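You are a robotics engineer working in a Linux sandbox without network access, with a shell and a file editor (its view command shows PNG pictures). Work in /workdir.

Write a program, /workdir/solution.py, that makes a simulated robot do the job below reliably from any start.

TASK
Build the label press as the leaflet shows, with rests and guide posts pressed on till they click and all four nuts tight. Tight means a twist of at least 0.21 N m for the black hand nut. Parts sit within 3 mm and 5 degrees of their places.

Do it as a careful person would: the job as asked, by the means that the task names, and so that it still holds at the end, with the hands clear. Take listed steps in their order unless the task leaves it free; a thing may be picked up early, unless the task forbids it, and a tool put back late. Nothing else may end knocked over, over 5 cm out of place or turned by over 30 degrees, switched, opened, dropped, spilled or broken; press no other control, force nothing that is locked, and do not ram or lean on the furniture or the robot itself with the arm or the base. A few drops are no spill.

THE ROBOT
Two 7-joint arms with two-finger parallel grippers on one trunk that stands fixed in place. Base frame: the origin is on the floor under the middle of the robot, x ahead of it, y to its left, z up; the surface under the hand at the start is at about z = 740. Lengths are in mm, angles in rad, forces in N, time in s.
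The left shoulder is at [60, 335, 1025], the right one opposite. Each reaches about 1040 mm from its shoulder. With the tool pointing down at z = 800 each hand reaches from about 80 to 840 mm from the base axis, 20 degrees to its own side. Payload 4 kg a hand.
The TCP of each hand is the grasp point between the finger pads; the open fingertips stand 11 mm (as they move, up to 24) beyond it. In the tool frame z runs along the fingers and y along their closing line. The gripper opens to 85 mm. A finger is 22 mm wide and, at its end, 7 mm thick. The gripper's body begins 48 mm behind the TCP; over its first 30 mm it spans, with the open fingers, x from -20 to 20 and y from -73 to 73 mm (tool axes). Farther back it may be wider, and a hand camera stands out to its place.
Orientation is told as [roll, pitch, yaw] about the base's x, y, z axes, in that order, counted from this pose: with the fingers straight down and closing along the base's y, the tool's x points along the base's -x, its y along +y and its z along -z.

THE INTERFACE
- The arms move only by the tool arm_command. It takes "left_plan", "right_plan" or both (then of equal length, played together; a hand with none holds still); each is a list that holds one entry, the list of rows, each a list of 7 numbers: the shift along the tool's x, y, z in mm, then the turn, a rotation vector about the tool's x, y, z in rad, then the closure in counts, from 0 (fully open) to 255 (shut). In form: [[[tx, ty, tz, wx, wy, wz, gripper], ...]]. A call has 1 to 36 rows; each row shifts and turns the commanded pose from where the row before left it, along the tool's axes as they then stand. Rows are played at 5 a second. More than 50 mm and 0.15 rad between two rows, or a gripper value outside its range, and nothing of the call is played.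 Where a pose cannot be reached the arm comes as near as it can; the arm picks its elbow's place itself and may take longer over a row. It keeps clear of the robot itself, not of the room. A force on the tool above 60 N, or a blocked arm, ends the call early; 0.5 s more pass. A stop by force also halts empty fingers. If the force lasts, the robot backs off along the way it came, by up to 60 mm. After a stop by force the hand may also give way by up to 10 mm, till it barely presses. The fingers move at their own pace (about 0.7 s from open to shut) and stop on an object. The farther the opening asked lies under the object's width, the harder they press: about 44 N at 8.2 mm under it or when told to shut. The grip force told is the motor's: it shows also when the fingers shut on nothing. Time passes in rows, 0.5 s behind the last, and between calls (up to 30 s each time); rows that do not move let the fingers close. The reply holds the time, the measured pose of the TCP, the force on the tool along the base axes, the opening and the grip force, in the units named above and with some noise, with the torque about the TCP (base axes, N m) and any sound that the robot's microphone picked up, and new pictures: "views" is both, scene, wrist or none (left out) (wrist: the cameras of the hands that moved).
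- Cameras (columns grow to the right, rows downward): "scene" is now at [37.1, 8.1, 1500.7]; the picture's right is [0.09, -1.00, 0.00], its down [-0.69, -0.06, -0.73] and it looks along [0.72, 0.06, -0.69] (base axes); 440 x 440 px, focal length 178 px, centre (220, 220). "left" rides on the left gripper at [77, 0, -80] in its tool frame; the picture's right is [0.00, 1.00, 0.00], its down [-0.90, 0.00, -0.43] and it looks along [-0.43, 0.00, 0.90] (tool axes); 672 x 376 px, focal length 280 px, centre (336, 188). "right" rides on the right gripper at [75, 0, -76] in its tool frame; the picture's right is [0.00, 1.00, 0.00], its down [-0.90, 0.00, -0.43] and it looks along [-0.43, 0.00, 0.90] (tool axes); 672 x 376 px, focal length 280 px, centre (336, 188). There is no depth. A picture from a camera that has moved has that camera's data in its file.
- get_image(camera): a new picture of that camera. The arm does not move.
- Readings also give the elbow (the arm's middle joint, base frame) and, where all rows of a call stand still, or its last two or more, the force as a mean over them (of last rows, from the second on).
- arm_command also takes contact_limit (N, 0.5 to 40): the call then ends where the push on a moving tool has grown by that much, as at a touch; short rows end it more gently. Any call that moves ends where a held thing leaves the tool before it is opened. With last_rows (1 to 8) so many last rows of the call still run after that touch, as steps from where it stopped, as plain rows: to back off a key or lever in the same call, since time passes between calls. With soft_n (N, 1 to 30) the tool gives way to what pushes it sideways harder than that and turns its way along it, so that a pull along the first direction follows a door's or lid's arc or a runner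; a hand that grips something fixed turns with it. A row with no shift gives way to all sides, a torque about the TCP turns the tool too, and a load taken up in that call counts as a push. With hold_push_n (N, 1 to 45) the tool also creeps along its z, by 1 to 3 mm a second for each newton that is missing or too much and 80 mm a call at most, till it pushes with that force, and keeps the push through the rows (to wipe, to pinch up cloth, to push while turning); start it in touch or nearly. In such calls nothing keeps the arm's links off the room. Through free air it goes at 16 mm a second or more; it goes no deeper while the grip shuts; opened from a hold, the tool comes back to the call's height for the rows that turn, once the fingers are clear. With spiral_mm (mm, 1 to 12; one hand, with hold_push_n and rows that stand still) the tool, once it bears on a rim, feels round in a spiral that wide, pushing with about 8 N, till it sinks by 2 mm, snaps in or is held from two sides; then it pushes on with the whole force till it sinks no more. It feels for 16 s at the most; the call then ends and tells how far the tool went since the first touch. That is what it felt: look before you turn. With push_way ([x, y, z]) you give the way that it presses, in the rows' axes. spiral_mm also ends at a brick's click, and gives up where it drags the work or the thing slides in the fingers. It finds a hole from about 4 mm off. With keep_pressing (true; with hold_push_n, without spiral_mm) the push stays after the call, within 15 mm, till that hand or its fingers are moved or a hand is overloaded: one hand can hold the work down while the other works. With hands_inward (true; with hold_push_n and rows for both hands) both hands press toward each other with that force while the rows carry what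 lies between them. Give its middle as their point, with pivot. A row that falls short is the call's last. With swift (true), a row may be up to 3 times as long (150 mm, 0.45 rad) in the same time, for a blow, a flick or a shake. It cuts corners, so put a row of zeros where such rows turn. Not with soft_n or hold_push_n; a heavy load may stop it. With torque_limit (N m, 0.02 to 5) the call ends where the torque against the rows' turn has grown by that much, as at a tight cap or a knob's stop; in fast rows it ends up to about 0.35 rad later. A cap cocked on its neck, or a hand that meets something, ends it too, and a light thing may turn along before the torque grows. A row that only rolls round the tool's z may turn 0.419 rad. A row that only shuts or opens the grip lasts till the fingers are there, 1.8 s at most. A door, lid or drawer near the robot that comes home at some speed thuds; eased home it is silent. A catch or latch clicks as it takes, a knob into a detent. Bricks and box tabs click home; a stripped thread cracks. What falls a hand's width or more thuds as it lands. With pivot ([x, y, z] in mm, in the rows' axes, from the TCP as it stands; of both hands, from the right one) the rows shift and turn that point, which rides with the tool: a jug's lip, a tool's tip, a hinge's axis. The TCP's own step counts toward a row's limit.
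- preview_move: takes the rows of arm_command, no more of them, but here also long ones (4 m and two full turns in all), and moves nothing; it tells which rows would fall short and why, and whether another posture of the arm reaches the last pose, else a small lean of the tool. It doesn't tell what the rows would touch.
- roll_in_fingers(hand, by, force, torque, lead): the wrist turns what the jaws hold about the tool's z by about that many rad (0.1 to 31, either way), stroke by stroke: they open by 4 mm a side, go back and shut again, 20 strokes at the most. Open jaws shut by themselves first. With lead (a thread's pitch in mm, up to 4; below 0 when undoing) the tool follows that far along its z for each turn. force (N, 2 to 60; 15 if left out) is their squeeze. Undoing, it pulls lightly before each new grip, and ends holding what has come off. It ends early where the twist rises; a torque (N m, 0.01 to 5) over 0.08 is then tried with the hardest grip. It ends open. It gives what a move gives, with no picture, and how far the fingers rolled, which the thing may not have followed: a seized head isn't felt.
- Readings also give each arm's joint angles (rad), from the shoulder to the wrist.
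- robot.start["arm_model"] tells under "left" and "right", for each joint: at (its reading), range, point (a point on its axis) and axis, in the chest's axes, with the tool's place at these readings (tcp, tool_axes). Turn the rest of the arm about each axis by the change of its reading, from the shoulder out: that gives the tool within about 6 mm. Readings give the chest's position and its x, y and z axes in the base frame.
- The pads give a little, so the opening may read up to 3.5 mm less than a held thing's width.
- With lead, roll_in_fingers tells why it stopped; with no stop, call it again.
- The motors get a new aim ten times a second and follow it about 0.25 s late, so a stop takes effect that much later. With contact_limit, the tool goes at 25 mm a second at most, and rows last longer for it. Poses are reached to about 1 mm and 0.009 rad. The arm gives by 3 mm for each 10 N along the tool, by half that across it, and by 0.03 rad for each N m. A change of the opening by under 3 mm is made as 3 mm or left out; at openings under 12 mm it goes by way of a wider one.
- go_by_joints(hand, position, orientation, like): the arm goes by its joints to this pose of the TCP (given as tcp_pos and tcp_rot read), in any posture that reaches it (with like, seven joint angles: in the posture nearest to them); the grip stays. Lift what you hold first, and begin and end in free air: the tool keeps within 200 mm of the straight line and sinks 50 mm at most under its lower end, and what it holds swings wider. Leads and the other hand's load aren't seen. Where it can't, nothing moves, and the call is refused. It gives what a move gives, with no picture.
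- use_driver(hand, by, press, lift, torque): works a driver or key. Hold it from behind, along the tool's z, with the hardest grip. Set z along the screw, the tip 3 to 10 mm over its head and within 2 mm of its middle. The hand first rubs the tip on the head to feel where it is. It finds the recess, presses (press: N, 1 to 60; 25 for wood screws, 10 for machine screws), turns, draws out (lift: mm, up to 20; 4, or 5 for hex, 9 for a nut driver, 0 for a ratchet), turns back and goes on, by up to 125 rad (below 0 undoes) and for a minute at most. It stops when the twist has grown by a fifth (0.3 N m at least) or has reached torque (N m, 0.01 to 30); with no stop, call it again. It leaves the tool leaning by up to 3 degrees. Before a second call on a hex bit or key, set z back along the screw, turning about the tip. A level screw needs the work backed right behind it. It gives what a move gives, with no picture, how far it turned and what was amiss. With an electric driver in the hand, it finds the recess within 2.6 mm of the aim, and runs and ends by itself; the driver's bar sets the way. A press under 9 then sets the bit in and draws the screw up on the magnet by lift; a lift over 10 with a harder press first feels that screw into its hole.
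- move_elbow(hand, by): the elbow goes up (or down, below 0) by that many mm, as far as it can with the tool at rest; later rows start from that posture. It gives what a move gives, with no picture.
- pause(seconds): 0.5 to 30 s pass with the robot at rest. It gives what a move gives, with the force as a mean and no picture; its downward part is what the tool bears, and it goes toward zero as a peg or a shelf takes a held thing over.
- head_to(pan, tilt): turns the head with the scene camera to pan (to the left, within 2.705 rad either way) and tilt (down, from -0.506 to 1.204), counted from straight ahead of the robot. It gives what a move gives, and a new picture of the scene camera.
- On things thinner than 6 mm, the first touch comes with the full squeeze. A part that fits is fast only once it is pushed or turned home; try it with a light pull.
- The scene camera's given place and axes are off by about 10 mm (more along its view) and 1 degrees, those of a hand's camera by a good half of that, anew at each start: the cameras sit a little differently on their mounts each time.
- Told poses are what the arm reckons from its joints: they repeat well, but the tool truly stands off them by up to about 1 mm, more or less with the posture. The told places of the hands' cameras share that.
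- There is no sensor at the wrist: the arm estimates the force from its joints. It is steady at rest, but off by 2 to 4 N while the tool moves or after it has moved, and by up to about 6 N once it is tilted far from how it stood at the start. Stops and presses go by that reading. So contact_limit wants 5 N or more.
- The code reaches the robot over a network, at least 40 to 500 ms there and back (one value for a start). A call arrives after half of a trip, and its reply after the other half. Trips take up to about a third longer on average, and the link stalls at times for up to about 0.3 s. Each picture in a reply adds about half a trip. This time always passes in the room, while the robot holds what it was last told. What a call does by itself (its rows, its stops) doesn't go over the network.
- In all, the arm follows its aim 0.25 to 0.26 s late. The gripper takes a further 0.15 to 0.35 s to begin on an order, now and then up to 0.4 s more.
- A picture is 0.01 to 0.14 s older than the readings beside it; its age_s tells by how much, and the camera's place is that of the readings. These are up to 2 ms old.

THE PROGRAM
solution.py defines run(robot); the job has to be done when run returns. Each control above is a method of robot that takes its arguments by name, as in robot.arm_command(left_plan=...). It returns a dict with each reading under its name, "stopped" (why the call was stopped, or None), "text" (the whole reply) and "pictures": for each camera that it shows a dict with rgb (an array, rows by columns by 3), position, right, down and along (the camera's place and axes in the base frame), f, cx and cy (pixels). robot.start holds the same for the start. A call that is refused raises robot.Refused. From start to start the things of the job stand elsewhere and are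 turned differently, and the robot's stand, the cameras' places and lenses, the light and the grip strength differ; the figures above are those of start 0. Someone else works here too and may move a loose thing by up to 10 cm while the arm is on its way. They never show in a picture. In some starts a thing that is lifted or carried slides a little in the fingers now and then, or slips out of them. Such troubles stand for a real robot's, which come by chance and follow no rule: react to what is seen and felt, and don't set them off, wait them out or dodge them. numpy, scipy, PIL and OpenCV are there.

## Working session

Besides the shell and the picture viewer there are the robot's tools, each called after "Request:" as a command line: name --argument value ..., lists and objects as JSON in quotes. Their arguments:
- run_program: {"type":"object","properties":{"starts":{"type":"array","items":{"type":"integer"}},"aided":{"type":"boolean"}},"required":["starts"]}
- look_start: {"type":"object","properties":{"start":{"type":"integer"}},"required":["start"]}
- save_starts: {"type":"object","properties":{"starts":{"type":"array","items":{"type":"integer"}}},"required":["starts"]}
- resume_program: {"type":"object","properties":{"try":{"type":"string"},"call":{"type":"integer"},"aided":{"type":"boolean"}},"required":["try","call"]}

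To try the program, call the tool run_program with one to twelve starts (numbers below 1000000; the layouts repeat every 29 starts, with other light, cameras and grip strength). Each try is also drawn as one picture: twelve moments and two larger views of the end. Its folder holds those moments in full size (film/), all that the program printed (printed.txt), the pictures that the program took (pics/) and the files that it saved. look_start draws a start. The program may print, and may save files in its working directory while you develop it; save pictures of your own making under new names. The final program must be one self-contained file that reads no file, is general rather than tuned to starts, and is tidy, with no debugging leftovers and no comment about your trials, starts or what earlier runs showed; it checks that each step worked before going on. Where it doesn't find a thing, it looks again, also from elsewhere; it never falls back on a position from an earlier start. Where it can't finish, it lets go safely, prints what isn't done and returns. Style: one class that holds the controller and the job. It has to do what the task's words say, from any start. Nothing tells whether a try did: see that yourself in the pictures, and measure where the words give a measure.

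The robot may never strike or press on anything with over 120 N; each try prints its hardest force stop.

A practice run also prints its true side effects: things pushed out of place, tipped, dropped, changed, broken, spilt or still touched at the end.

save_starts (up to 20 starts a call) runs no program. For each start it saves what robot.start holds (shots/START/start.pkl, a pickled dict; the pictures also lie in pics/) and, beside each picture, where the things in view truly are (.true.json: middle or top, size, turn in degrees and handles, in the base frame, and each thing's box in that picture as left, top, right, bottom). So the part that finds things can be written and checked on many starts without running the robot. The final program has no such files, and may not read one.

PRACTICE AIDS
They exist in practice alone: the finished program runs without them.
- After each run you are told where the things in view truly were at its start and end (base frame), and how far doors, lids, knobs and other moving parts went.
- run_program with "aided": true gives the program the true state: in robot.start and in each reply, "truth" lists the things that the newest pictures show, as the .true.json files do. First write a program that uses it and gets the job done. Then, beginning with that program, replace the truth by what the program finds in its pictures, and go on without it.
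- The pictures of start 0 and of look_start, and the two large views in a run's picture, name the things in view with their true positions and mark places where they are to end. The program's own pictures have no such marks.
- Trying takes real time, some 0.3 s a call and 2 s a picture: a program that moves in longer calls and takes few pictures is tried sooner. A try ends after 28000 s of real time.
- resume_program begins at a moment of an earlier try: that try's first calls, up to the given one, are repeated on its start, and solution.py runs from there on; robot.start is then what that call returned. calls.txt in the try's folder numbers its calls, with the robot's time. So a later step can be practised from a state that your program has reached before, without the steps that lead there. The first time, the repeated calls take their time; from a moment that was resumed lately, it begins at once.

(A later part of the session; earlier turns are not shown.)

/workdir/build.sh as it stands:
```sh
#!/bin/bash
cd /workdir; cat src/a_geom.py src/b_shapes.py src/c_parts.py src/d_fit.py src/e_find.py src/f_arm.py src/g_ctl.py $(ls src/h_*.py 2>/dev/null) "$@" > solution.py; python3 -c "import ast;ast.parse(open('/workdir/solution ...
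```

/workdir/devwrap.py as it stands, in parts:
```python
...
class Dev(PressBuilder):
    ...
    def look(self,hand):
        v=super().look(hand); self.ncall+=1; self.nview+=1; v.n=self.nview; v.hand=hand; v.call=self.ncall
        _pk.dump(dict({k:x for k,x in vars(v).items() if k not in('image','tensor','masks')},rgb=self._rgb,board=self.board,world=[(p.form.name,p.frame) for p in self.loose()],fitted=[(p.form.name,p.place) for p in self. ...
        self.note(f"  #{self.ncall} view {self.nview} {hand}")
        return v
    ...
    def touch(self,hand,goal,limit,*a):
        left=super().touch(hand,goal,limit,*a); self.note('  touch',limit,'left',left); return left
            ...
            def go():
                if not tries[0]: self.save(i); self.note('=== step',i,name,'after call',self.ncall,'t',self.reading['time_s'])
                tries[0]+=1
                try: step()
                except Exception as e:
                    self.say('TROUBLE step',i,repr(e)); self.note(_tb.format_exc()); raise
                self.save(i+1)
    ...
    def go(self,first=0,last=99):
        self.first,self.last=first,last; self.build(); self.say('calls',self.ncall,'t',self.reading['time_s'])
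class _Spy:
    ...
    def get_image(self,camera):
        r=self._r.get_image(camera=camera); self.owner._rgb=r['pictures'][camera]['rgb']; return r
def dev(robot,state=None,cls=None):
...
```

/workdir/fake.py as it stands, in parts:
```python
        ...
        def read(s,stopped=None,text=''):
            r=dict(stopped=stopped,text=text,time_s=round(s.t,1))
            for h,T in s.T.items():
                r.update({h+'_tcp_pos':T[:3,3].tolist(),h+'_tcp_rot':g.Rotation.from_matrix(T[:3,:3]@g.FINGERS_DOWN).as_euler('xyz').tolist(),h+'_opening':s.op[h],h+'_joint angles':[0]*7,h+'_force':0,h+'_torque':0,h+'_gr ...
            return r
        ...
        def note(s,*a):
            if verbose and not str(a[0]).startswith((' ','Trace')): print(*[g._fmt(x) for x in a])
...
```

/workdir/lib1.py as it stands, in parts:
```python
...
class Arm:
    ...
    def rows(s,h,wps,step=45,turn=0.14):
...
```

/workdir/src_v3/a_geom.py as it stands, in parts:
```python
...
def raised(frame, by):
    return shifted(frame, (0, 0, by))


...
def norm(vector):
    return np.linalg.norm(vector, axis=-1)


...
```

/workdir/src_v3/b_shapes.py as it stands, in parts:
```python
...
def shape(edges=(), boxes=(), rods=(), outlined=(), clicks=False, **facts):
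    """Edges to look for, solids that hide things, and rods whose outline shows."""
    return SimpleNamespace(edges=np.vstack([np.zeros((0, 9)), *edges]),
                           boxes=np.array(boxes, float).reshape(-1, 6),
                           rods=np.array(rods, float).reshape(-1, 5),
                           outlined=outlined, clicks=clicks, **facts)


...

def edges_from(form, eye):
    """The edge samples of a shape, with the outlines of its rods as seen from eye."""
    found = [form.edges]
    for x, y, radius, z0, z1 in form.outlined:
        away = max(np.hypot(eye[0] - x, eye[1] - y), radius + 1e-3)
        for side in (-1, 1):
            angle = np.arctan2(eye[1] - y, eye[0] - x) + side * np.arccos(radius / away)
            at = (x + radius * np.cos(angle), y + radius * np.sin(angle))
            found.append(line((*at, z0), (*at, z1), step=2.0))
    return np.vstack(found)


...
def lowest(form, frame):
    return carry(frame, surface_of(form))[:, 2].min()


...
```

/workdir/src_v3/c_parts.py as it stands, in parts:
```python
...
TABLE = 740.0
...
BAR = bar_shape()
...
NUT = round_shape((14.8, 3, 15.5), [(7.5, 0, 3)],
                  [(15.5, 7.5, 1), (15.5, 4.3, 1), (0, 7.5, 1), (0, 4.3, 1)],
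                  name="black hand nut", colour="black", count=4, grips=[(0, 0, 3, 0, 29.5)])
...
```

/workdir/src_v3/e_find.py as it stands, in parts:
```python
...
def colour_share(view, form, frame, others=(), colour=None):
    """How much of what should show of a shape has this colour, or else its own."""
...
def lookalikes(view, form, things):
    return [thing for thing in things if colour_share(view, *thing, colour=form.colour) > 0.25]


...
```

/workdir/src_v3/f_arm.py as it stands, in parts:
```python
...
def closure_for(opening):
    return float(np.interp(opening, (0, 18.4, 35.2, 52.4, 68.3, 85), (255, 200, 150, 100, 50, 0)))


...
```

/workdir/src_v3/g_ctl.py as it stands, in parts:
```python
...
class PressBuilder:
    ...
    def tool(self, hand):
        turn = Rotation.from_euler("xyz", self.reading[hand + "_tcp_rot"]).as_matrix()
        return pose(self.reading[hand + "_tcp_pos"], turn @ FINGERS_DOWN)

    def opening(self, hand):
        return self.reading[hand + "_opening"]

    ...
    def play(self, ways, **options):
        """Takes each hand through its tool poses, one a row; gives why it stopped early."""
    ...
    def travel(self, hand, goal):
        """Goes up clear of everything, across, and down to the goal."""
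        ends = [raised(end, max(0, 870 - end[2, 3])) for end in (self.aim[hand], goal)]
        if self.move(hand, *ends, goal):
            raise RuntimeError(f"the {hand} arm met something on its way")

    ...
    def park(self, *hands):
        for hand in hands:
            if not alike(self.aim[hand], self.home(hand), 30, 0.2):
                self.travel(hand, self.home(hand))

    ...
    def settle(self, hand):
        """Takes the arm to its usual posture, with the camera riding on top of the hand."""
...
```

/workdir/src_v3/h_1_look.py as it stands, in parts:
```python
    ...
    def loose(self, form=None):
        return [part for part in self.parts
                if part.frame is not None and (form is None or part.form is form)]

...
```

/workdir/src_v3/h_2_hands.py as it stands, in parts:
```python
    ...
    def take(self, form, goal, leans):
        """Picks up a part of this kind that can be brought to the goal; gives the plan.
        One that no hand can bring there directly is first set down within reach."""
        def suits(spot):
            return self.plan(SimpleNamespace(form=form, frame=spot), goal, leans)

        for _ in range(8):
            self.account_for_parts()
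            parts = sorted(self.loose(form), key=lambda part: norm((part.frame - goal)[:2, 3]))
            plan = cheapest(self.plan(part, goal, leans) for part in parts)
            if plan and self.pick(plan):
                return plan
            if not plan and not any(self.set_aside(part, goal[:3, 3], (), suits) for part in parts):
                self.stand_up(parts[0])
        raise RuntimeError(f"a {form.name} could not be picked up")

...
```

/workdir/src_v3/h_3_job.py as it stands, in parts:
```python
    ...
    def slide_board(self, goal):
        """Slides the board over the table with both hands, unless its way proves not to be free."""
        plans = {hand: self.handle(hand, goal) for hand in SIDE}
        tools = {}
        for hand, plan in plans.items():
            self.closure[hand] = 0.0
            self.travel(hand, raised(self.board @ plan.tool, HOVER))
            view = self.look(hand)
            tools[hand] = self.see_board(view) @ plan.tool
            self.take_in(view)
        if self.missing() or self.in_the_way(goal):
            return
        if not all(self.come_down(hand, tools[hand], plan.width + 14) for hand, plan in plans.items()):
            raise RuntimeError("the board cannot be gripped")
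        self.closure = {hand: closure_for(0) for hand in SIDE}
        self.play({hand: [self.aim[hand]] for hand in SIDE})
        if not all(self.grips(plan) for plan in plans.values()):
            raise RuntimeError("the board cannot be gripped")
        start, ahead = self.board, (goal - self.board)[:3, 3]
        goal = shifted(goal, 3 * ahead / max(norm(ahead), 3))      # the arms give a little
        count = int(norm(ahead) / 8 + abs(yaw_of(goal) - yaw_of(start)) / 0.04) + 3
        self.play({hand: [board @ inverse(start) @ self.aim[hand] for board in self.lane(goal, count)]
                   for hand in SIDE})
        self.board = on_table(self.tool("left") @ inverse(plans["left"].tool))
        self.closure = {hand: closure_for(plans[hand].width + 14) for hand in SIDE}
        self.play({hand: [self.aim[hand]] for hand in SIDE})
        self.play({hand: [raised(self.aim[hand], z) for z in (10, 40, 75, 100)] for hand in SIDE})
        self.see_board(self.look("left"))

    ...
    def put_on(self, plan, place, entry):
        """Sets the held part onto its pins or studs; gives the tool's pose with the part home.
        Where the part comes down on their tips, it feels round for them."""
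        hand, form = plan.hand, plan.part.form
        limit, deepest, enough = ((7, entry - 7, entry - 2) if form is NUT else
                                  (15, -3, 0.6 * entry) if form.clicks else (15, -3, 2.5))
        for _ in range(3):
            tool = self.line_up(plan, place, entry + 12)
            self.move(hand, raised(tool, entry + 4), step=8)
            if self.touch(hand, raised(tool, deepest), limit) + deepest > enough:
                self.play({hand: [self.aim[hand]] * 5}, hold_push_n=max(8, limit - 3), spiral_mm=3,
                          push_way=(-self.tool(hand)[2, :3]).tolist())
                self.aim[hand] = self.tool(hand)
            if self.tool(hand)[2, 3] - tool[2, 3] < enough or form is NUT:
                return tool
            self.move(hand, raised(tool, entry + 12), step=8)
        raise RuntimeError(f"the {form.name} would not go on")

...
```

```bash
cd /workdir && python3 - <<'E'
import re
def sub(f,a,b):
    s=open(f).read(); assert s.count(a)==1,(f,a,s.count(a)); open(f,'w').write(s.replace(a,b))
sub('src/h_3_job.py','''        tools = {}
        for hand, plan in plans.items():
''','''        tools = {}
        self.park("right")
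        for hand, plan in plans.items():
''')
sub('src/h_3_job.py','''        limit, deepest, enough = ((7, entry - 7, entry - 2) if form is NUT else
                                  (15, -3, 0.6 * entry) if form.clicks else (15, -3, 2.5))
''','''        limit, deepest, enough = 15, -3, 0.6 * (entry if form.clicks else min(entry, 8))
        if form is NUT:
            limit, deepest, enough = 7, entry - 7, entry - 2
''')
sub('src/h_3_job.py','''            if self.touch(hand, raised(tool, deepest), limit) + deepest > enough:
''','''            if self.touch(hand, raised(tool, deepest), limit) + deepest > enough and form is not BAR:
''')
sub('src/h_3_job.py','''        Where the part comes down on their tips, it feels round for them."""''','''        A part with holes that comes down on their tips feels round for them."""''')
sub('src/b_shapes.py','''def edges_from(form, eye):''','''def pieces_of(form):
    """Each solid of a shape as a shape of its own."""
    if not hasattr(form, "pieces"):
        form.pieces = [shape(boxes=box) for box in form.boxes] + [shape(rods=r) for r in form.rods]
    return form.pieces


def edges_from(form, eye):''')
sub('src/e_find.py','''    return [thing for thing in things if colour_share(view, *thing, colour=form.colour) > 0.25]
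''','''    """The pieces of the things that show in a shape's colour."""
    return [(piece, frame) for other, frame in things for piece in pieces_of(other)
            if colour_share(view, piece, frame, colour=form.colour) > 0.25]
''')
sub('src/h_2_hands.py','''            parts = sorted(self.loose(form), key=lambda part: norm((part.frame - goal)[:2, 3]))
''','''            parts = sorted(self.loose(form), key=lambda part: norm((part.frame - goal)[:2, 3]))
            parts = [part for part in parts if lowest(form, part.frame) > TABLE + 5] or parts
''')
sub('devwrap.py',"rgb=self._rgb,","rgb=self._rgb,truth=self._truth,")
sub('devwrap.py',"self.owner._rgb=r['pictures'][camera]['rgb'];","self.owner._rgb=r['pictures'][camera]['rgb']; self.owner._truth=r.get('truth');")
E
cat > t_slip.py <<'E'
import inspect as _insp
class Slippy(Dev):
    """lets go of the carried part at a random row"""
    P=0.5; rng=None; streak=0
    def call(self,control,**k):
        if self.rng is None: self.rng=np.random.default_rng(int(abs(self.reading['left_tcp_pos'][0]*977+self.reading['right_tcp_pos'][1]*131+SEED*7919)))
        fn=[f.function for f in _insp.stack(0)[1:5]]
        if self.held and 'bring' in fn and 'put_down' not in fn and control=='arm_command':
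            if self.streak<1 and self.rng.random()<self.P:
                self.streak+=1
                h=self.held.hand; rows=[list(r) for r in k[h+'_plan'][0]]
                i=int(self.rng.integers(1,len(rows))); rows=rows[:i+3]
                for r in rows[i:]: r[6]=closure_for(self.held.width+10)
                self.note('INJECT',self.held.part.form.name,'row',i,'of',len(k[h+'_plan'][0]))
                super().call(control,**{h+'_plan':[rows]}); self.closure[h]=closure_for(self.held.width+10)
                return 'the held thing left the tool'
            self.streak=0
        return super().call(control,**k)
    def tighten(self,plan,tool):
        if FAST:
            self.held=None; self.call("roll_in_fingers",hand=plan.hand,by=4,lead=1.25,torque=0.3); self.aim[plan.hand]=self.tool(plan.hand); self.closure[plan.hand]=closure_for(self.opening(plan.hand))
            self.play({plan.hand:[raised(self.aim[plan.hand],z) for z in (10,40,70)]}); self.settle(plan.hand); self.travel(plan.hand,raised(tool,60)); return True
        return super().tighten(plan,tool)
SEED=0; FAST=False
def run(robot):
    dev(robot,cls=Slippy).go()
E
./build.sh devwrap.py t1.py && python3 fake.py 1 '(3,9)' '(1.57,0,0)' 2>&1 | tail -15; sed -i 's/^    P=0.5/    P=0.6/' t_slip.py; ./build.sh devwrap.py t_slip.py
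```

```text
TROUBLE step 3 RuntimeError('the red rubber rest slipped out of the fingers')
TROUBLE step 6 RuntimeError('the blue bearing block slipped out of the fingers')
The press is built.
calls 391 t 645.60
cpu 34 carries 24
```

Request:
run_program --starts '[100,101,102,103,104,105,106,107,108,109]' --aided true

```text
start 100: the program ran to its end; ended at 170 s after 71 calls; force stops 0; side effects: none; picture: runs/019_start100/film.png
truly, at the start (base frame, mm): press board middle [756.0, -17.0, 776.0], turned -88.0 degrees; white platen middle [576.0, 227.0, 745.0], turned -100.0 degrees; hinge bar middle [886.0, -324.0, 759.0], turned -67.0 degrees; printing screen middle [780.0, 291.0, 750.0], turned -98.0 degrees; brass strip middle [568.0, 6.0, 745.0], turned -98.0 degrees; blue bearing block middle [725.0, -195.0, 750.0], turned -72.0 degrees; yellow bearing top middle [739.0, -332.0, 747.0], turned -81.0 degrees; blue bearing block middle [718.0, -279.0, 750.0], turned -96.0 degrees; red rubber rest middle [544.0, 311.0, 746.0], turned -79.0 degrees; red rubber rest middle [627.0, 429.0, 746.0], turned -128.0 degrees; white guide post middle [603.0, 129.0, 755.0], turned -85.0 degrees; white guide post middle [599.0, -136.0, 755.0], turned -74.0 degrees; black hand nut middle [627.0, -214.0, 748.0], turned -109.0 degrees; black hand nut middle [559.0, -189.0, 748.0], turned -83.0 degrees; black hand nut middle [563.0, -334.0, 748.0], turned -87.0 degrees; black hand nut middle [572.0, -399.0, 748.0], turned -52.0 degrees
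truly, at the end (base frame, mm): press board middle [756.0, -17.0, 776.0], turned -88.0 degrees; white platen middle [643.0, 144.0, 761.0], turned -88.0 degrees; hinge bar middle [886.0, -324.0, 759.0], turned -67.0 degrees; printing screen middle [780.0, 291.0, 750.0], turned -98.0 degrees; brass strip middle [568.0, 6.0, 745.0], turned -98.0 degrees; blue bearing block middle [725.0, -195.0, 750.0], turned -72.0 degrees; yellow bearing top middle [739.0, -332.0, 747.0], turned -81.0 degrees; blue bearing block middle [718.0, -279.0, 750.0], turned -96.0 degrees; yellow bearing top middle [760.0, -394.0, 747.0], turned -88.0 degrees; white guide post middle [603.0, 129.0, 755.0], turned -85.0 degrees; white guide post middle [599.0, -136.0, 755.0], turned -74.0 degrees; black hand nut middle [627.0, -214.0, 748.0], turned -109.0 degrees; black hand nut middle [559.0, -189.0, 748.0], turned -83.0 degrees; black hand nut middle [563.0, -334.0, 748.0], turned -87.0 degrees; black hand nut middle [572.0, -399.0, 748.0], turned -52.0 degrees
TROUBLE step 1 RuntimeError('the white platen slipped out of the fingers')
TROUBLE step 1 RuntimeError('a white platen lies where it cannot be gripped')
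TROUBLE step 1 RuntimeError('a white platen lies where it cannot be gripped')
TROUBLE step 1 RuntimeError('a white platen lies where it cannot be gripped')
TROUBLE step 1 RuntimeError('a white platen lies where it cannot be gripped')
TROUBLE step 1 RuntimeError('a white platen lies where it cannot be gripped')
Stopped: a white platen lies where it cannot be gripped. Not done: fit a white platen, fit a red rubber rest, fit a red rubber rest, fit a white guide post, fit a white guide post, fit a blue bearing block, fit a blue bearing block, fit a hinge bar, fit a yellow bearing top, fit a yellow bearing top, fit a black hand nut, fit a black hand nut, fit a printing screen, fit a brass strip, fit a black hand nut, fit a black hand nut, slide the press back.
calls 71 t 169.70

start 101: the program ran to its end; ended at 4037 s after 1741 calls; force stops 0; side effects: none; picture: runs/019_start101/film.png
truly, at the start (base frame, mm): press board middle [751.0, -7.0, 776.0], turned -80.0 degrees; white platen middle [612.0, 230.0, 745.0], turned -98.0 degrees; hinge bar middle [856.0, -334.0, 759.0], turned -86.0 degrees; printing screen middle [787.0, 316.0, 750.0], turned -91.0 degrees; brass strip middle [553.0, -9.0, 745.0], turned -79.0 degrees; blue bearing block middle [750.0, -215.0, 750.0], turned -92.0 degrees; yellow bearing top middle [758.0, -313.0, 747.0], turned -80.0 degrees; blue bearing block middle [739.0, -258.0, 750.0], turned -84.0 degrees; yellow bearing top middle [727.0, -421.0, 747.0], turned -89.0 degrees; red rubber rest middle [636.0, 326.0, 746.0], turned -82.0 degrees; red rubber rest middle [639.0, 411.0, 746.0], turned -99.0 degrees; white guide post middle [551.0, 131.0, 755.0], turned -92.0 degrees; white guide post middle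 [682.0, -211.0, 755.0], turned -81.0 degrees; black hand nut middle [600.0, -212.0, 748.0], turned -67.0 degrees; black hand nut middle [621.0, -264.0, 748.0], turned -83.0 degrees; black hand nut middle [651.0, -316.0, 748.0], turned -81.0 degrees
truly, at the end (base frame, mm): press board middle [607.0, 0.0, 776.0], turned -90.0 degrees; white platen middle [577.0, 0.0, 771.0], turned -90.0 degrees; hinge bar middle [680.0, 0.0, 799.0], turned -90.0 degrees; printing screen middle [787.0, 316.0, 750.0], turned -91.0 degrees; brass strip middle [561.0, 248.0, 745.0], turned -90.0 degrees; blue bearing block middle [693.0, -113.0, 776.0], turned 90.0 degrees; yellow bearing top middle [758.0, -313.0, 747.0], turned -80.0 degrees; blue bearing block middle [693.0, 112.0, 776.0], turned -90.0 degrees; yellow bearing top middle [597.0, 375.0, 747.0], turned 51.0 degrees; white guide post middle [538.0, -106.0, 781.0], turned -132.0 degrees; black hand nut middle [600.0, -212.0, 748.0], turned -67.0 degrees; black hand nut middle [621.0, -264.0, 748.0], turned -83.0 degrees; black hand nut middle [651.0, -316.0, 748.0], turned -81.0 degrees; black hand nut middle [587.0, -397.0, 748.0], turned -105.0 degrees
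TROUBLE step 2 RuntimeError('the red rubber rest slipped out of the fingers')
TROUBLE step 2 RuntimeError('the red rubber rest slipped out of the fingers')
TROUBLE step 6 RuntimeError('the blue bearing block slipped out of the fingers')
TROUBLE step 8 RuntimeError('the hinge bar slipped out of the fingers')
TROUBLE step 9 RuntimeError('the yellow bearing top slipped out of the fingers')
TROUBLE step 9 RuntimeError('a yellow bearing top cannot be found')
TROUBLE step 9 RuntimeError('a yellow bearing top cannot be found')
TROUBLE step 9 RuntimeError('a yellow bearing top cannot be found')
TROUBLE step 9 RuntimeError('a yellow bearing top cannot be found')
TROUBLE step 9 RuntimeError('a yellow bearing top cannot be found')
Stopped: a yellow bearing top cannot be found. Not done: fit a yellow bearing top, fit a yellow bearing top, fit a black hand nut, fit a black hand nut, fit a printing screen, fit a brass strip, fit a black hand nut, fit a black hand nut, slide the press back.
calls 1741 t 4037.10

start 102: the program ran to its end; ended at 571 s after 252 calls; force stops 0; side effects: none; picture: runs/019_start102/film.png
truly, at the start (base frame, mm): press board middle [793.0, 0.0, 776.0], turned -85.0 degrees; white platen middle [599.0, 243.0, 745.0], turned -63.0 degrees; hinge bar middle [863.0, -347.0, 759.0], turned -75.0 degrees; printing screen middle [796.0, 302.0, 750.0], turned -99.0 degrees; brass strip middle [587.0, -23.0, 745.0], turned -95.0 degrees; blue bearing block middle [761.0, -180.0, 750.0], turned -100.0 degrees; yellow bearing top middle [732.0, -317.0, 747.0], turned -90.0 degrees; blue bearing block middle [752.0, -248.0, 750.0], turned -70.0 degrees; yellow bearing top middle [734.0, -385.0, 747.0], turned -101.0 degrees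; red rubber rest middle [570.0, 326.0, 746.0], turned -85.0 degrees; red rubber rest middle [652.0, 356.0, 746.0], turned -112.0 degrees; white guide post middle [542.0, 158.0, 755.0], turned -110.0 degrees; white guide post middle [634.0, -148.0, 755.0], turned -93.0 degrees; black hand nut middle [596.0, -191.0, 748.0], turned -102.0 degrees; black hand nut middle [668.0, -228.0, 748.0], turned -69.0 degrees; black hand nut middle [600.0, -338.0, 748.0], turned -115.0 degrees
truly, at the end (base frame, mm): press board middle [793.0, 0.0, 776.0], turned -85.0 degrees; white platen middle [763.0, -3.0, 771.0], turned -85.0 degrees; hinge bar middle [863.0, -347.0, 759.0], turned -75.0 degrees; printing screen middle [796.0, 302.0, 750.0], turned -99.0 degrees; brass strip middle [587.0, -23.0, 745.0], turned -95.0 degrees; blue bearing block middle [761.0, -180.0, 750.0], turned -100.0 degrees; yellow bearing top middle [732.0, -317.0, 747.0], turned -90.0 degrees; blue bearing block middle [752.0, -248.0, 750.0], turned -70.0 degrees; yellow bearing top middle [734.0, -385.0, 747.0], turned -101.0 degrees; red rubber rest middle [693.0, 52.0, 772.0], turned -106.0 degrees; white guide post middle [634.0, -148.0, 755.0], turned -93.0 degrees; black hand nut middle [596.0, -191.0, 748.0], turned -102.0 degrees; black hand nut middle [668.0, -228.0, 748.0], turned -69.0 degrees; black hand nut middle [600.0, -338.0, 748.0], turned -115.0 degrees; black hand nut middle [640.0, -441.0, 748.0], turned -73.0 degrees
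TROUBLE step 3 RuntimeError('the red rubber rest slipped out of the fingers')
TROUBLE step 3 RuntimeError('a red rubber rest lies where it cannot be gripped')
TROUBLE step 3 RuntimeError('a red rubber rest lies where it cannot be gripped')
TROUBLE step 3 RuntimeError('a red rubber rest lies where it cannot be gripped')
TROUBLE step 3 RuntimeError('a red rubber rest lies where it cannot be gripped')
TROUBLE step 3 RuntimeError('a red rubber rest lies where it cannot be gripped')
Stopped: a red rubber rest lies where it cannot be gripped. Not done: fit a red rubber rest, fit a white guide post, fit a white guide post, fit a blue bearing block, fit a blue bearing block, fit a hinge bar, fit a yellow bearing top, fit a yellow bearing top, fit a black hand nut, fit a black hand nut, fit a printing screen, fit a brass strip, fit a black hand nut, fit a black hand nut, slide the press back.
calls 252 t 570.50

start 103: the program ran to its end; ended at 2169 s after 1019 calls; force stops 0; side effects: none; picture: runs/019_start103/film.png
truly, at the start (base frame, mm): press board middle [759.0, -3.0, 776.0], turned -77.0 degrees; white platen middle [631.0, 246.0, 745.0], turned -84.0 degrees; hinge bar middle [836.0, -310.0, 759.0], turned -96.0 degrees; printing screen middle [783.0, 272.0, 750.0], turned -89.0 degrees; brass strip middle [541.0, 33.0, 745.0], turned -89.0 degrees; blue bearing block middle [723.0, -190.0, 750.0], turned -93.0 degrees; yellow bearing top middle [747.0, -331.0, 747.0], turned -114.0 degrees; blue bearing block middle [734.0, -269.0, 750.0], turned -80.0 degrees; yellow bearing top middle [718.0, -419.0, 747.0], turned -107.0 degrees; red rubber rest middle [548.0, 256.0, 746.0], turned -63.0 degrees; red rubber rest middle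 [656.0, 392.0, 746.0], turned -76.0 degrees; white guide post middle [578.0, 81.0, 755.0], turned -101.0 degrees; white guide post middle [556.0, -115.0, 755.0], turned -113.0 degrees; black hand nut middle [654.0, -212.0, 748.0], turned -77.0 degrees; black hand nut middle [626.0, -280.0, 748.0], turned -75.0 degrees; black hand nut middle [562.0, -281.0, 748.0], turned -113.0 degrees
truly, at the end (base frame, mm): press board middle [759.0, -3.0, 776.0], turned -77.0 degrees; white platen middle [731.0, -10.0, 771.0], turned -77.0 degrees; hinge bar middle [836.0, -310.0, 759.0], turned -96.0 degrees; printing screen middle [783.0, 272.0, 750.0], turned -89.0 degrees; brass strip middle [541.0, 33.0, 745.0], turned -89.0 degrees; blue bearing block middle [723.0, -190.0, 750.0], turned -93.0 degrees; yellow bearing top middle [747.0, -331.0, 747.0], turned -114.0 degrees; blue bearing block middle [734.0, -269.0, 750.0], turned -80.0 degrees; yellow bearing top middle [718.0, -419.0, 747.0], turned -107.0 degrees; red rubber rest middle [680.0, 290.0, 746.0], turned 178.0 degrees; red rubber rest middle [656.0, 392.0, 746.0], turned -76.0 degrees; black hand nut middle [654.0, -212.0, 748.0], turned -77.0 degrees; black hand nut middle [626.0, -280.0, 748.0], turned -75.0 degrees; black hand nut middle [562.0, -281.0, 748.0], turned -113.0 degrees; black hand nut middle [623.0, -421.0, 748.0], turned -57.0 degrees
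TROUBLE step 2 RuntimeError('the red rubber rest slipped out of the fingers')
TROUBLE step 2 RuntimeError('a part keeps falling over')
TROUBLE step 2 RuntimeError('a part keeps falling over')
TROUBLE step 2 RuntimeError('a part keeps falling over')
TROUBLE step 2 RuntimeError('the red rubber rest slipped out of the fingers')
TROUBLE step 2 RuntimeError('a red rubber rest lies where it cannot be gripped')
Stopped: a red rubber rest lies where it cannot be gripped. Not done: fit a red rubber rest, fit a red rubber rest, fit a white guide post, fit a white guide post, fit a blue bearing block, fit a blue bearing block, fit a hinge bar, fit a yellow bearing top, fit a yellow bearing top, fit a black hand nut, fit a black hand nut, fit a printing screen, fit a brass strip, fit a black hand nut, fit a black hand nut, slide the press back.
calls 1019 t 2168.90

start 104: the program ran to its end; ended at 2806 s after 1252 calls; force stops 0; side effects: none; picture: runs/019_start104/film.png
truly, at the start (base frame, mm): press board middle [735.0, -22.0, 776.0], turned -90.0 degrees; white platen middle [597.0, 250.0, 745.0], turned -81.0 degrees; hinge bar middle [873.0, -308.0, 759.0], turned -75.0 degrees; printing screen middle [792.0, 307.0, 750.0], turned -90.0 degrees; brass strip middle [545.0, 17.0, 745.0], turned -86.0 degrees; blue bearing block middle [727.0, -197.0, 750.0], turned -82.0 degrees; yellow bearing top middle [720.0, -332.0, 747.0], turned -85.0 degrees; blue bearing block middle [758.0, -268.0, 750.0], turned -114.0 degrees; yellow bearing top middle [727.0, -393.0, 747.0], turned -76.0 degrees; red rubber rest middle [594.0, 372.0, 746.0], turned -123.0 degrees; red rubber rest middle [761.0, 447.0, 746.0], turned -82.0 degrees; white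 guide post middle [556.0, 161.0, 755.0], turned -60.0 degrees; white guide post middle [661.0, -204.0, 755.0], turned -115.0 degrees; black hand nut middle [598.0, -193.0, 748.0], turned -103.0 degrees; black hand nut middle [654.0, -275.0, 748.0], turned -93.0 degrees; black hand nut middle [582.0, -288.0, 748.0], turned -74.0 degrees
truly, at the end (base frame, mm): press board middle [735.0, -22.0, 776.0], turned -90.0 degrees; white platen middle [705.0, -22.0, 771.0], turned 90.0 degrees; hinge bar middle [873.0, -308.0, 759.0], turned -75.0 degrees; printing screen middle [792.0, 307.0, 750.0], turned -90.0 degrees; brass strip middle [545.0, 17.0, 745.0], turned -86.0 degrees; blue bearing block middle [727.0, -197.0, 750.0], turned -82.0 degrees; yellow bearing top middle [720.0, -332.0, 747.0], turned -85.0 degrees; blue bearing block middle [758.0, -268.0, 750.0], turned -114.0 degrees; yellow bearing top middle [727.0, -393.0, 747.0], turned -76.0 degrees; red rubber rest middle [549.0, 305.0, 749.0], turned 178.0 degrees; red rubber rest middle [761.0, 447.0, 746.0], turned -82.0 degrees; white guide post middle [556.0, 161.0, 755.0], turned -60.0 degrees; white guide post middle [661.0, -204.0, 755.0], turned -115.0 degrees; black hand nut middle [598.0, -193.0, 748.0], turned -103.0 degrees; black hand nut middle [654.0, -275.0, 748.0], turned -93.0 degrees; black hand nut middle [582.0, -288.0, 748.0], turned -74.0 degrees
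TROUBLE step 1 RuntimeError('the white platen slipped out of the fingers')
TROUBLE step 2 RuntimeError('the red rubber rest slipped out of the fingers')
TROUBLE step 2 RuntimeError('a part keeps falling over')
TROUBLE step 2 RuntimeError('a part keeps falling over')
TROUBLE step 2 RuntimeError('a part keeps falling over')
TROUBLE step 2 RuntimeError('a part keeps falling over')
TROUBLE step 2 RuntimeError('a part keeps falling over')
Stopped: a part keeps falling over. Not done: fit a red rubber rest, fit a red rubber rest, fit a white guide post, fit a white guide post, fit a blue bearing block, fit a blue bearing block, fit a hinge bar, fit a yellow bearing top, fit a yellow bearing top, fit a black hand nut, fit a black hand nut, fit a printing screen, fit a brass strip, fit a black hand nut, fit a black hand nut, slide the press back.
calls 1252 t 2806.20

start 105: the program ran to its end; ended at 1291 s after 652 calls; force stops 0; side effects: none; picture: runs/019_start105/film.png
truly, at the start (base frame, mm): press board middle [781.0, 4.0, 776.0], turned -92.0 degrees; white platen middle [617.0, 227.0, 745.0], turned -80.0 degrees; hinge bar middle [821.0, -304.0, 759.0], turned -88.0 degrees; printing screen middle [795.0, 327.0, 750.0], turned -74.0 degrees; brass strip middle [603.0, 29.0, 745.0], turned -97.0 degrees; blue bearing block middle [734.0, -183.0, 750.0], turned -101.0 degrees; yellow bearing top middle [735.0, -319.0, 747.0], turned -90.0 degrees; blue bearing block middle [728.0, -263.0, 750.0], turned -83.0 degrees; yellow bearing top middle [734.0, -383.0, 747.0], turned -67.0 degrees; red rubber rest middle [624.0, 365.0, 746.0], turned -120.0 degrees; red rubber rest middle [552.0, 337.0, 746.0], turned -93.0 degrees;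 white guide post middle [554.0, 171.0, 755.0], turned -101.0 degrees; white guide post middle [613.0, -144.0, 755.0], turned -121.0 degrees; black hand nut middle [663.0, -170.0, 748.0], turned -68.0 degrees; black hand nut middle [562.0, -265.0, 748.0], turned -92.0 degrees; black hand nut middle [645.0, -344.0, 748.0], turned -74.0 degrees
truly, at the end (base frame, mm): press board middle [781.0, 4.0, 776.0], turned -92.0 degrees; white platen middle [751.0, 5.0, 771.0], turned 88.0 degrees; hinge bar middle [821.0, -304.0, 759.0], turned -88.0 degrees; printing screen middle [795.0, 327.0, 750.0], turned -74.0 degrees; brass strip middle [603.0, 29.0, 745.0], turned -97.0 degrees; blue bearing block middle [734.0, -183.0, 750.0], turned -101.0 degrees; yellow bearing top middle [735.0, -319.0, 747.0], turned -90.0 degrees; blue bearing block middle [728.0, -263.0, 750.0], turned -83.0 degrees; yellow bearing top middle [734.0, -383.0, 747.0], turned -67.0 degrees; white guide post middle [613.0, -144.0, 755.0], turned -121.0 degrees; black hand nut middle [663.0, -170.0, 748.0], turned -68.0 degrees; black hand nut middle [562.0, -265.0, 748.0], turned -92.0 degrees; black hand nut middle [645.0, -344.0, 748.0], turned -74.0 degrees; black hand nut middle [586.0, -355.0, 748.0], turned -66.0 degrees
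TROUBLE step 1 RuntimeError('the white platen slipped out of the fingers')
TROUBLE step 3 RuntimeError('the red rubber rest slipped out of the fingers')
TROUBLE step 3 RuntimeError('a red rubber rest cannot be found')
TROUBLE step 3 RuntimeError('a red rubber rest cannot be found')
TROUBLE step 3 RuntimeError('a red rubber rest cannot be found')
TROUBLE step 3 RuntimeError('a red rubber rest cannot be found')
TROUBLE step 3 RuntimeError('a red rubber rest cannot be found')
Stopped: a red rubber rest cannot be found. Not done: fit a red rubber rest, fit a white guide post, fit a white guide post, fit a blue bearing block, fit a blue bearing block, fit a hinge bar, fit a yellow bearing top, fit a yellow bearing top, fit a black hand nut, fit a black hand nut, fit a printing screen, fit a brass strip, fit a black hand nut, fit a black hand nut, slide the press back.
calls 652 t 1291.20

start 106: the program ran to its end; ended at 3386 s after 1308 calls; force stops 0; side effects: none; picture: runs/019_start106/film.png
truly, at the start (base frame, mm): press board middle [786.0, 31.0, 776.0], turned -89.0 degrees; white platen middle [569.0, 227.0, 745.0], turned -75.0 degrees; hinge bar middle [855.0, -312.0, 759.0], turned -75.0 degrees; printing screen middle [788.0, 336.0, 750.0], turned -105.0 degrees; brass strip middle [581.0, -3.0, 745.0], turned -98.0 degrees; blue bearing block middle [739.0, -221.0, 750.0], turned -89.0 degrees; yellow bearing top middle [752.0, -292.0, 747.0], turned -78.0 degrees; blue bearing block middle [750.0, -159.0, 750.0], turned -91.0 degrees; yellow bearing top middle [727.0, -352.0, 747.0], turned -77.0 degrees; red rubber rest middle [612.0, 340.0, 746.0], turned -111.0 degrees; red rubber rest middle [633.0, 447.0, 746.0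], turned -123.0 degrees; white guide post middle [623.0, 110.0, 755.0], turned -69.0 degrees; white guide post middle [662.0, -227.0, 755.0], turned -69.0 degrees; black hand nut middle [657.0, -182.0, 748.0], turned -91.0 degrees; black hand nut middle [585.0, -181.0, 748.0], turned -96.0 degrees; black hand nut middle [596.0, -251.0, 748.0], turned -107.0 degrees
truly, at the end (base frame, mm): press board middle [786.0, 31.0, 776.0], turned -89.0 degrees; white platen middle [756.0, 30.0, 771.0], turned -89.0 degrees; hinge bar middle [855.0, -312.0, 759.0], turned -75.0 degrees; printing screen middle [788.0, 336.0, 750.0], turned -105.0 degrees; brass strip middle [581.0, -3.0, 745.0], turned -98.0 degrees; blue bearing block middle [739.0, -221.0, 750.0], turned -89.0 degrees; yellow bearing top middle [752.0, -292.0, 747.0], turned -78.0 degrees; blue bearing block middle [750.0, -159.0, 750.0], turned -91.0 degrees; yellow bearing top middle [727.0, -352.0, 747.0], turned -77.0 degrees; red rubber rest middle [597.0, 331.0, 749.0], turned -90.0 degrees; red rubber rest middle [633.0, 449.0, 746.0], turned -124.0 degrees; white guide post middle [662.0, -227.0, 755.0], turned -69.0 degrees; black hand nut middle [657.0, -182.0, 748.0], turned -91.0 degrees; black hand nut middle [585.0, -181.0, 748.0], turned -96.0 degrees; black hand nut middle [596.0, -251.0, 748.0], turned -107.0 degrees; black hand nut middle [608.0, -406.0, 748.0], turned -108.0 degrees
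TROUBLE step 1 RuntimeError('the white platen slipped out of the fingers')
TROUBLE step 2 RuntimeError('the red rubber rest slipped out of the fingers')
TROUBLE step 2 RuntimeError('a part keeps falling over')
TROUBLE step 2 RuntimeError('a part keeps falling over')
TROUBLE step 2 RuntimeError('a part keeps falling over')
TROUBLE step 2 RuntimeError('a part keeps falling over')
TROUBLE step 2 RuntimeError('a part keeps falling over')
Stopped: a part keeps falling over. Not done: fit a red rubber rest, fit a red rubber rest, fit a white guide post, fit a white guide post, fit a blue bearing block, fit a blue bearing block, fit a hinge bar, fit a yellow bearing top, fit a yellow bearing top, fit a black hand nut, fit a black hand nut, fit a printing screen, fit a brass strip, fit a black hand nut, fit a black hand nut, slide the press back.
calls 1308 t 3386.20

start 107: the program ran to its end; ended at 3240 s after 1559 calls; force stops 0; side effects: none; picture: runs/019_start107/film.png
truly, at the start (base frame, mm): press board middle [792.0, 20.0, 776.0], turned -88.0 degrees; white platen middle [596.0, 222.0, 745.0], turned -69.0 degrees; hinge bar middle [853.0, -273.0, 759.0], turned -96.0 degrees; printing screen middle [795.0, 318.0, 750.0], turned -73.0 degrees; brass strip middle [547.0, 19.0, 745.0], turned -88.0 degrees; blue bearing block middle [747.0, -178.0, 750.0], turned -70.0 degrees; yellow bearing top middle [720.0, -322.0, 747.0], turned -106.0 degrees; blue bearing block middle [756.0, -244.0, 750.0], turned -98.0 degrees; yellow bearing top middle [743.0, -382.0, 747.0], turned -94.0 degrees; red rubber rest middle [584.0, 311.0, 746.0], turned -66.0 degrees; red rubber rest middle [628.0, 379.0, 746.0], turned -125.0 degrees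; white guide post middle [570.0, 137.0, 755.0], turned -77.0 degrees; white guide post middle [630.0, -5.0, 755.0], turned -63.0 degrees; black hand nut middle [645.0, -170.0, 748.0], turned -79.0 degrees; black hand nut middle [628.0, -259.0, 748.0], turned -90.0 degrees; black hand nut middle [560.0, -301.0, 748.0], turned -111.0 degrees
truly, at the end (base frame, mm): press board middle [792.0, 20.0, 776.0], turned -88.0 degrees; white platen middle [762.0, 20.0, 771.0], turned -88.0 degrees; hinge bar middle [853.0, -273.0, 759.0], turned -96.0 degrees; printing screen middle [795.0, 318.0, 750.0], turned -73.0 degrees; brass strip middle [547.0, 19.0, 745.0], turned -88.0 degrees; blue bearing block middle [747.0, -178.0, 750.0], turned -70.0 degrees; yellow bearing top middle [720.0, -322.0, 747.0], turned -106.0 degrees; blue bearing block middle [756.0, -244.0, 750.0], turned -98.0 degrees; yellow bearing top middle [743.0, -382.0, 747.0], turned -94.0 degrees; red rubber rest middle [581.0, 325.0, 746.0], turned -145.0 degrees; white guide post middle [570.0, 137.0, 755.0], turned -77.0 degrees; black hand nut middle [645.0, -170.0, 748.0], turned -79.0 degrees; black hand nut middle [628.0, -259.0, 748.0], turned -90.0 degrees; black hand nut middle [560.0, -301.0, 748.0], turned -111.0 degrees; black hand nut middle [584.0, -375.0, 748.0], turned -62.0 degrees
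TROUBLE step 1 RuntimeError('the white platen slipped out of the fingers')
TROUBLE step 3 RuntimeError('the red rubber rest slipped out of the fingers')
TROUBLE step 3 RuntimeError('a part keeps falling over')
TROUBLE step 3 RuntimeError('a part keeps falling over')
TROUBLE step 3 RuntimeError('a part keeps falling over')
TROUBLE step 3 RuntimeError('a part keeps falling over')
TROUBLE step 3 RuntimeError('a part keeps falling over')
Stopped: a part keeps falling over. Not done: fit a red rubber rest, fit a white guide post, fit a white guide post, fit a blue bearing block, fit a blue bearing block, fit a hinge bar, fit a yellow bearing top, fit a yellow bearing top, fit a black hand nut, fit a black hand nut, fit a printing screen, fit a brass strip, fit a black hand nut, fit a black hand nut, slide the press back.
calls 1559 t 3239.50

start 108: the program ran to its end; ended at 1929 s after 882 calls; force stops 0; side effects: none; picture: runs/019_start108/film.png
truly, at the start (base frame, mm): press board middle [749.0, -17.0, 776.0], turned -85.0 degrees; white platen middle [606.0, 238.0, 745.0], turned -103.0 degrees; hinge bar middle [889.0, -317.0, 759.0], turned -110.0 degrees; printing screen middle [784.0, 262.0, 750.0], turned -79.0 degrees; brass strip middle [565.0, -28.0, 745.0], turned -99.0 degrees; blue bearing block middle [761.0, -213.0, 750.0], turned -71.0 degrees; yellow bearing top middle [749.0, -316.0, 747.0], turned -102.0 degrees; blue bearing block middle [714.0, -271.0, 750.0], turned -90.0 degrees; yellow bearing top middle [752.0, -411.0, 747.0], turned -59.0 degrees; red rubber rest middle [587.0, 337.0, 746.0], turned -69.0 degrees; red rubber rest middle [716.0, 406.0, 746.0], turned -80.0 degrees; white guide post middle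 [564.0, 77.0, 755.0], turned -114.0 degrees; white guide post middle [589.0, -138.0, 755.0], turned -86.0 degrees; black hand nut middle [650.0, -195.0, 748.0], turned -89.0 degrees; black hand nut middle [563.0, -181.0, 748.0], turned -94.0 degrees; black hand nut middle [592.0, -249.0, 748.0], turned -103.0 degrees
truly, at the end (base frame, mm): press board middle [749.0, -17.0, 776.0], turned -85.0 degrees; white platen middle [719.0, -19.0, 771.0], turned -85.0 degrees; hinge bar middle [889.0, -317.0, 759.0], turned -110.0 degrees; printing screen middle [784.0, 262.0, 750.0], turned -79.0 degrees; brass strip middle [565.0, -28.0, 745.0], turned -99.0 degrees; blue bearing block middle [761.0, -213.0, 750.0], turned -71.0 degrees; yellow bearing top middle [749.0, -316.0, 747.0], turned -102.0 degrees; blue bearing block middle [714.0, -271.0, 750.0], turned -90.0 degrees; yellow bearing top middle [752.0, -411.0, 747.0], turned -59.0 degrees; white guide post middle [589.0, -138.0, 755.0], turned -86.0 degrees; black hand nut middle [650.0, -195.0, 748.0], turned -89.0 degrees; black hand nut middle [563.0, -181.0, 748.0], turned -94.0 degrees; black hand nut middle [592.0, -249.0, 748.0], turned -103.0 degrees; black hand nut middle [601.0, -416.0, 748.0], turned -70.0 degrees
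TROUBLE step 2 RuntimeError('the red rubber rest slipped out of the fingers')
TROUBLE step 2 RuntimeError('the red rubber rest slipped out of the fingers')
TROUBLE step 2 RuntimeError('a red rubber rest cannot be found')
TROUBLE step 2 RuntimeError('a red rubber rest cannot be found')
TROUBLE step 2 RuntimeError('a red rubber rest cannot be found')
TROUBLE step 2 RuntimeError('a red rubber rest cannot be found')
Stopped: a red rubber rest cannot be found. Not done: fit a red rubber rest, fit a red rubber rest, fit a white guide post, fit a white guide post, fit a blue bearing block, fit a blue bearing block, fit a hinge bar, fit a yellow bearing top, fit a yellow bearing top, fit a black hand nut, fit a black hand nut, fit a printing screen, fit a brass strip, fit a black hand nut, fit a black hand nut, slide the press back.
calls 882 t 1928.50

start 109: the program ran to its end; ended at 458 s after 196 calls; force stops 0; side effects: none; picture: runs/019_start109/film.png
truly, at the start (base frame, mm): press board middle [767.0, 20.0, 776.0], turned -95.0 degrees; white platen middle [583.0, 250.0, 745.0], turned -96.0 degrees; hinge bar middle [875.0, -343.0, 759.0], turned -78.0 degrees; printing screen middle [778.0, 332.0, 750.0], turned -82.0 degrees; brass strip middle [589.0, -20.0, 745.0], turned -96.0 degrees; blue bearing block middle [773.0, -164.0, 750.0], turned -82.0 degrees; yellow bearing top middle [729.0, -296.0, 747.0], turned -105.0 degrees; blue bearing block middle [752.0, -214.0, 750.0], turned -96.0 degrees; yellow bearing top middle [761.0, -377.0, 747.0], turned -89.0 degrees; red rubber rest middle [628.0, 332.0, 746.0], turned -68.0 degrees; red rubber rest middle [557.0, 413.0, 746.0], turned -76.0 degrees; white guide post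 middle [608.0, 147.0, 755.0], turned -88.0 degrees; white guide post middle [685.0, -242.0, 755.0], turned -113.0 degrees; black hand nut middle [653.0, -189.0, 748.0], turned -56.0 degrees; black hand nut middle [590.0, -232.0, 748.0], turned -98.0 degrees; black hand nut middle [610.0, -344.0, 748.0], turned -60.0 degrees
truly, at the end (base frame, mm): press board middle [767.0, 20.0, 776.0], turned -95.0 degrees; white platen middle [737.0, 23.0, 771.0], turned -94.0 degrees; hinge bar middle [875.0, -343.0, 759.0], turned -78.0 degrees; printing screen middle [778.0, 332.0, 750.0], turned -82.0 degrees; brass strip middle [589.0, -20.0, 745.0], turned -96.0 degrees; blue bearing block middle [773.0, -164.0, 750.0], turned -82.0 degrees; yellow bearing top middle [729.0, -296.0, 747.0], turned -105.0 degrees; blue bearing block middle [752.0, -214.0, 750.0], turned -96.0 degrees; yellow bearing top middle [761.0, -377.0, 747.0], turned -89.0 degrees; white guide post middle [608.0, 147.0, 755.0], turned -88.0 degrees; white guide post middle [685.0, -242.0, 755.0], turned -113.0 degrees; black hand nut middle [653.0, -189.0, 748.0], turned -56.0 degrees; black hand nut middle [590.0, -232.0, 748.0], turned -98.0 degrees; black hand nut middle [610.0, -344.0, 748.0], turned -60.0 degrees; black hand nut middle [567.0, -410.0, 748.0], turned -75.0 degrees
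TROUBLE step 1 RuntimeError('the white platen slipped out of the fingers')
TROUBLE step 2 RuntimeError('the red rubber rest slipped out of the fingers')
TROUBLE step 2 RuntimeError('a red rubber rest lies where it cannot be gripped')
TROUBLE step 2 RuntimeError('a red rubber rest lies where it cannot be gripped')
TROUBLE step 2 RuntimeError('a red rubber rest lies where it cannot be gripped')
TROUBLE step 2 RuntimeError('a red rubber rest lies where it cannot be gripped')
TROUBLE step 2 RuntimeError('a red rubber rest lies where it cannot be gripped')
Stopped: a red rubber rest lies where it cannot be gripped. Not done: fit a red rubber rest, fit a red rubber rest, fit a white guide post, fit a white guide post, fit a blue bearing block, fit a blue bearing block, fit a hinge bar, fit a yellow bearing top, fit a yellow bearing top, fit a black hand nut, fit a black hand nut, fit a printing screen, fit a brass strip, fit a black hand nut, fit a black hand nut, slide the press back.
calls 196 t 458.10
```

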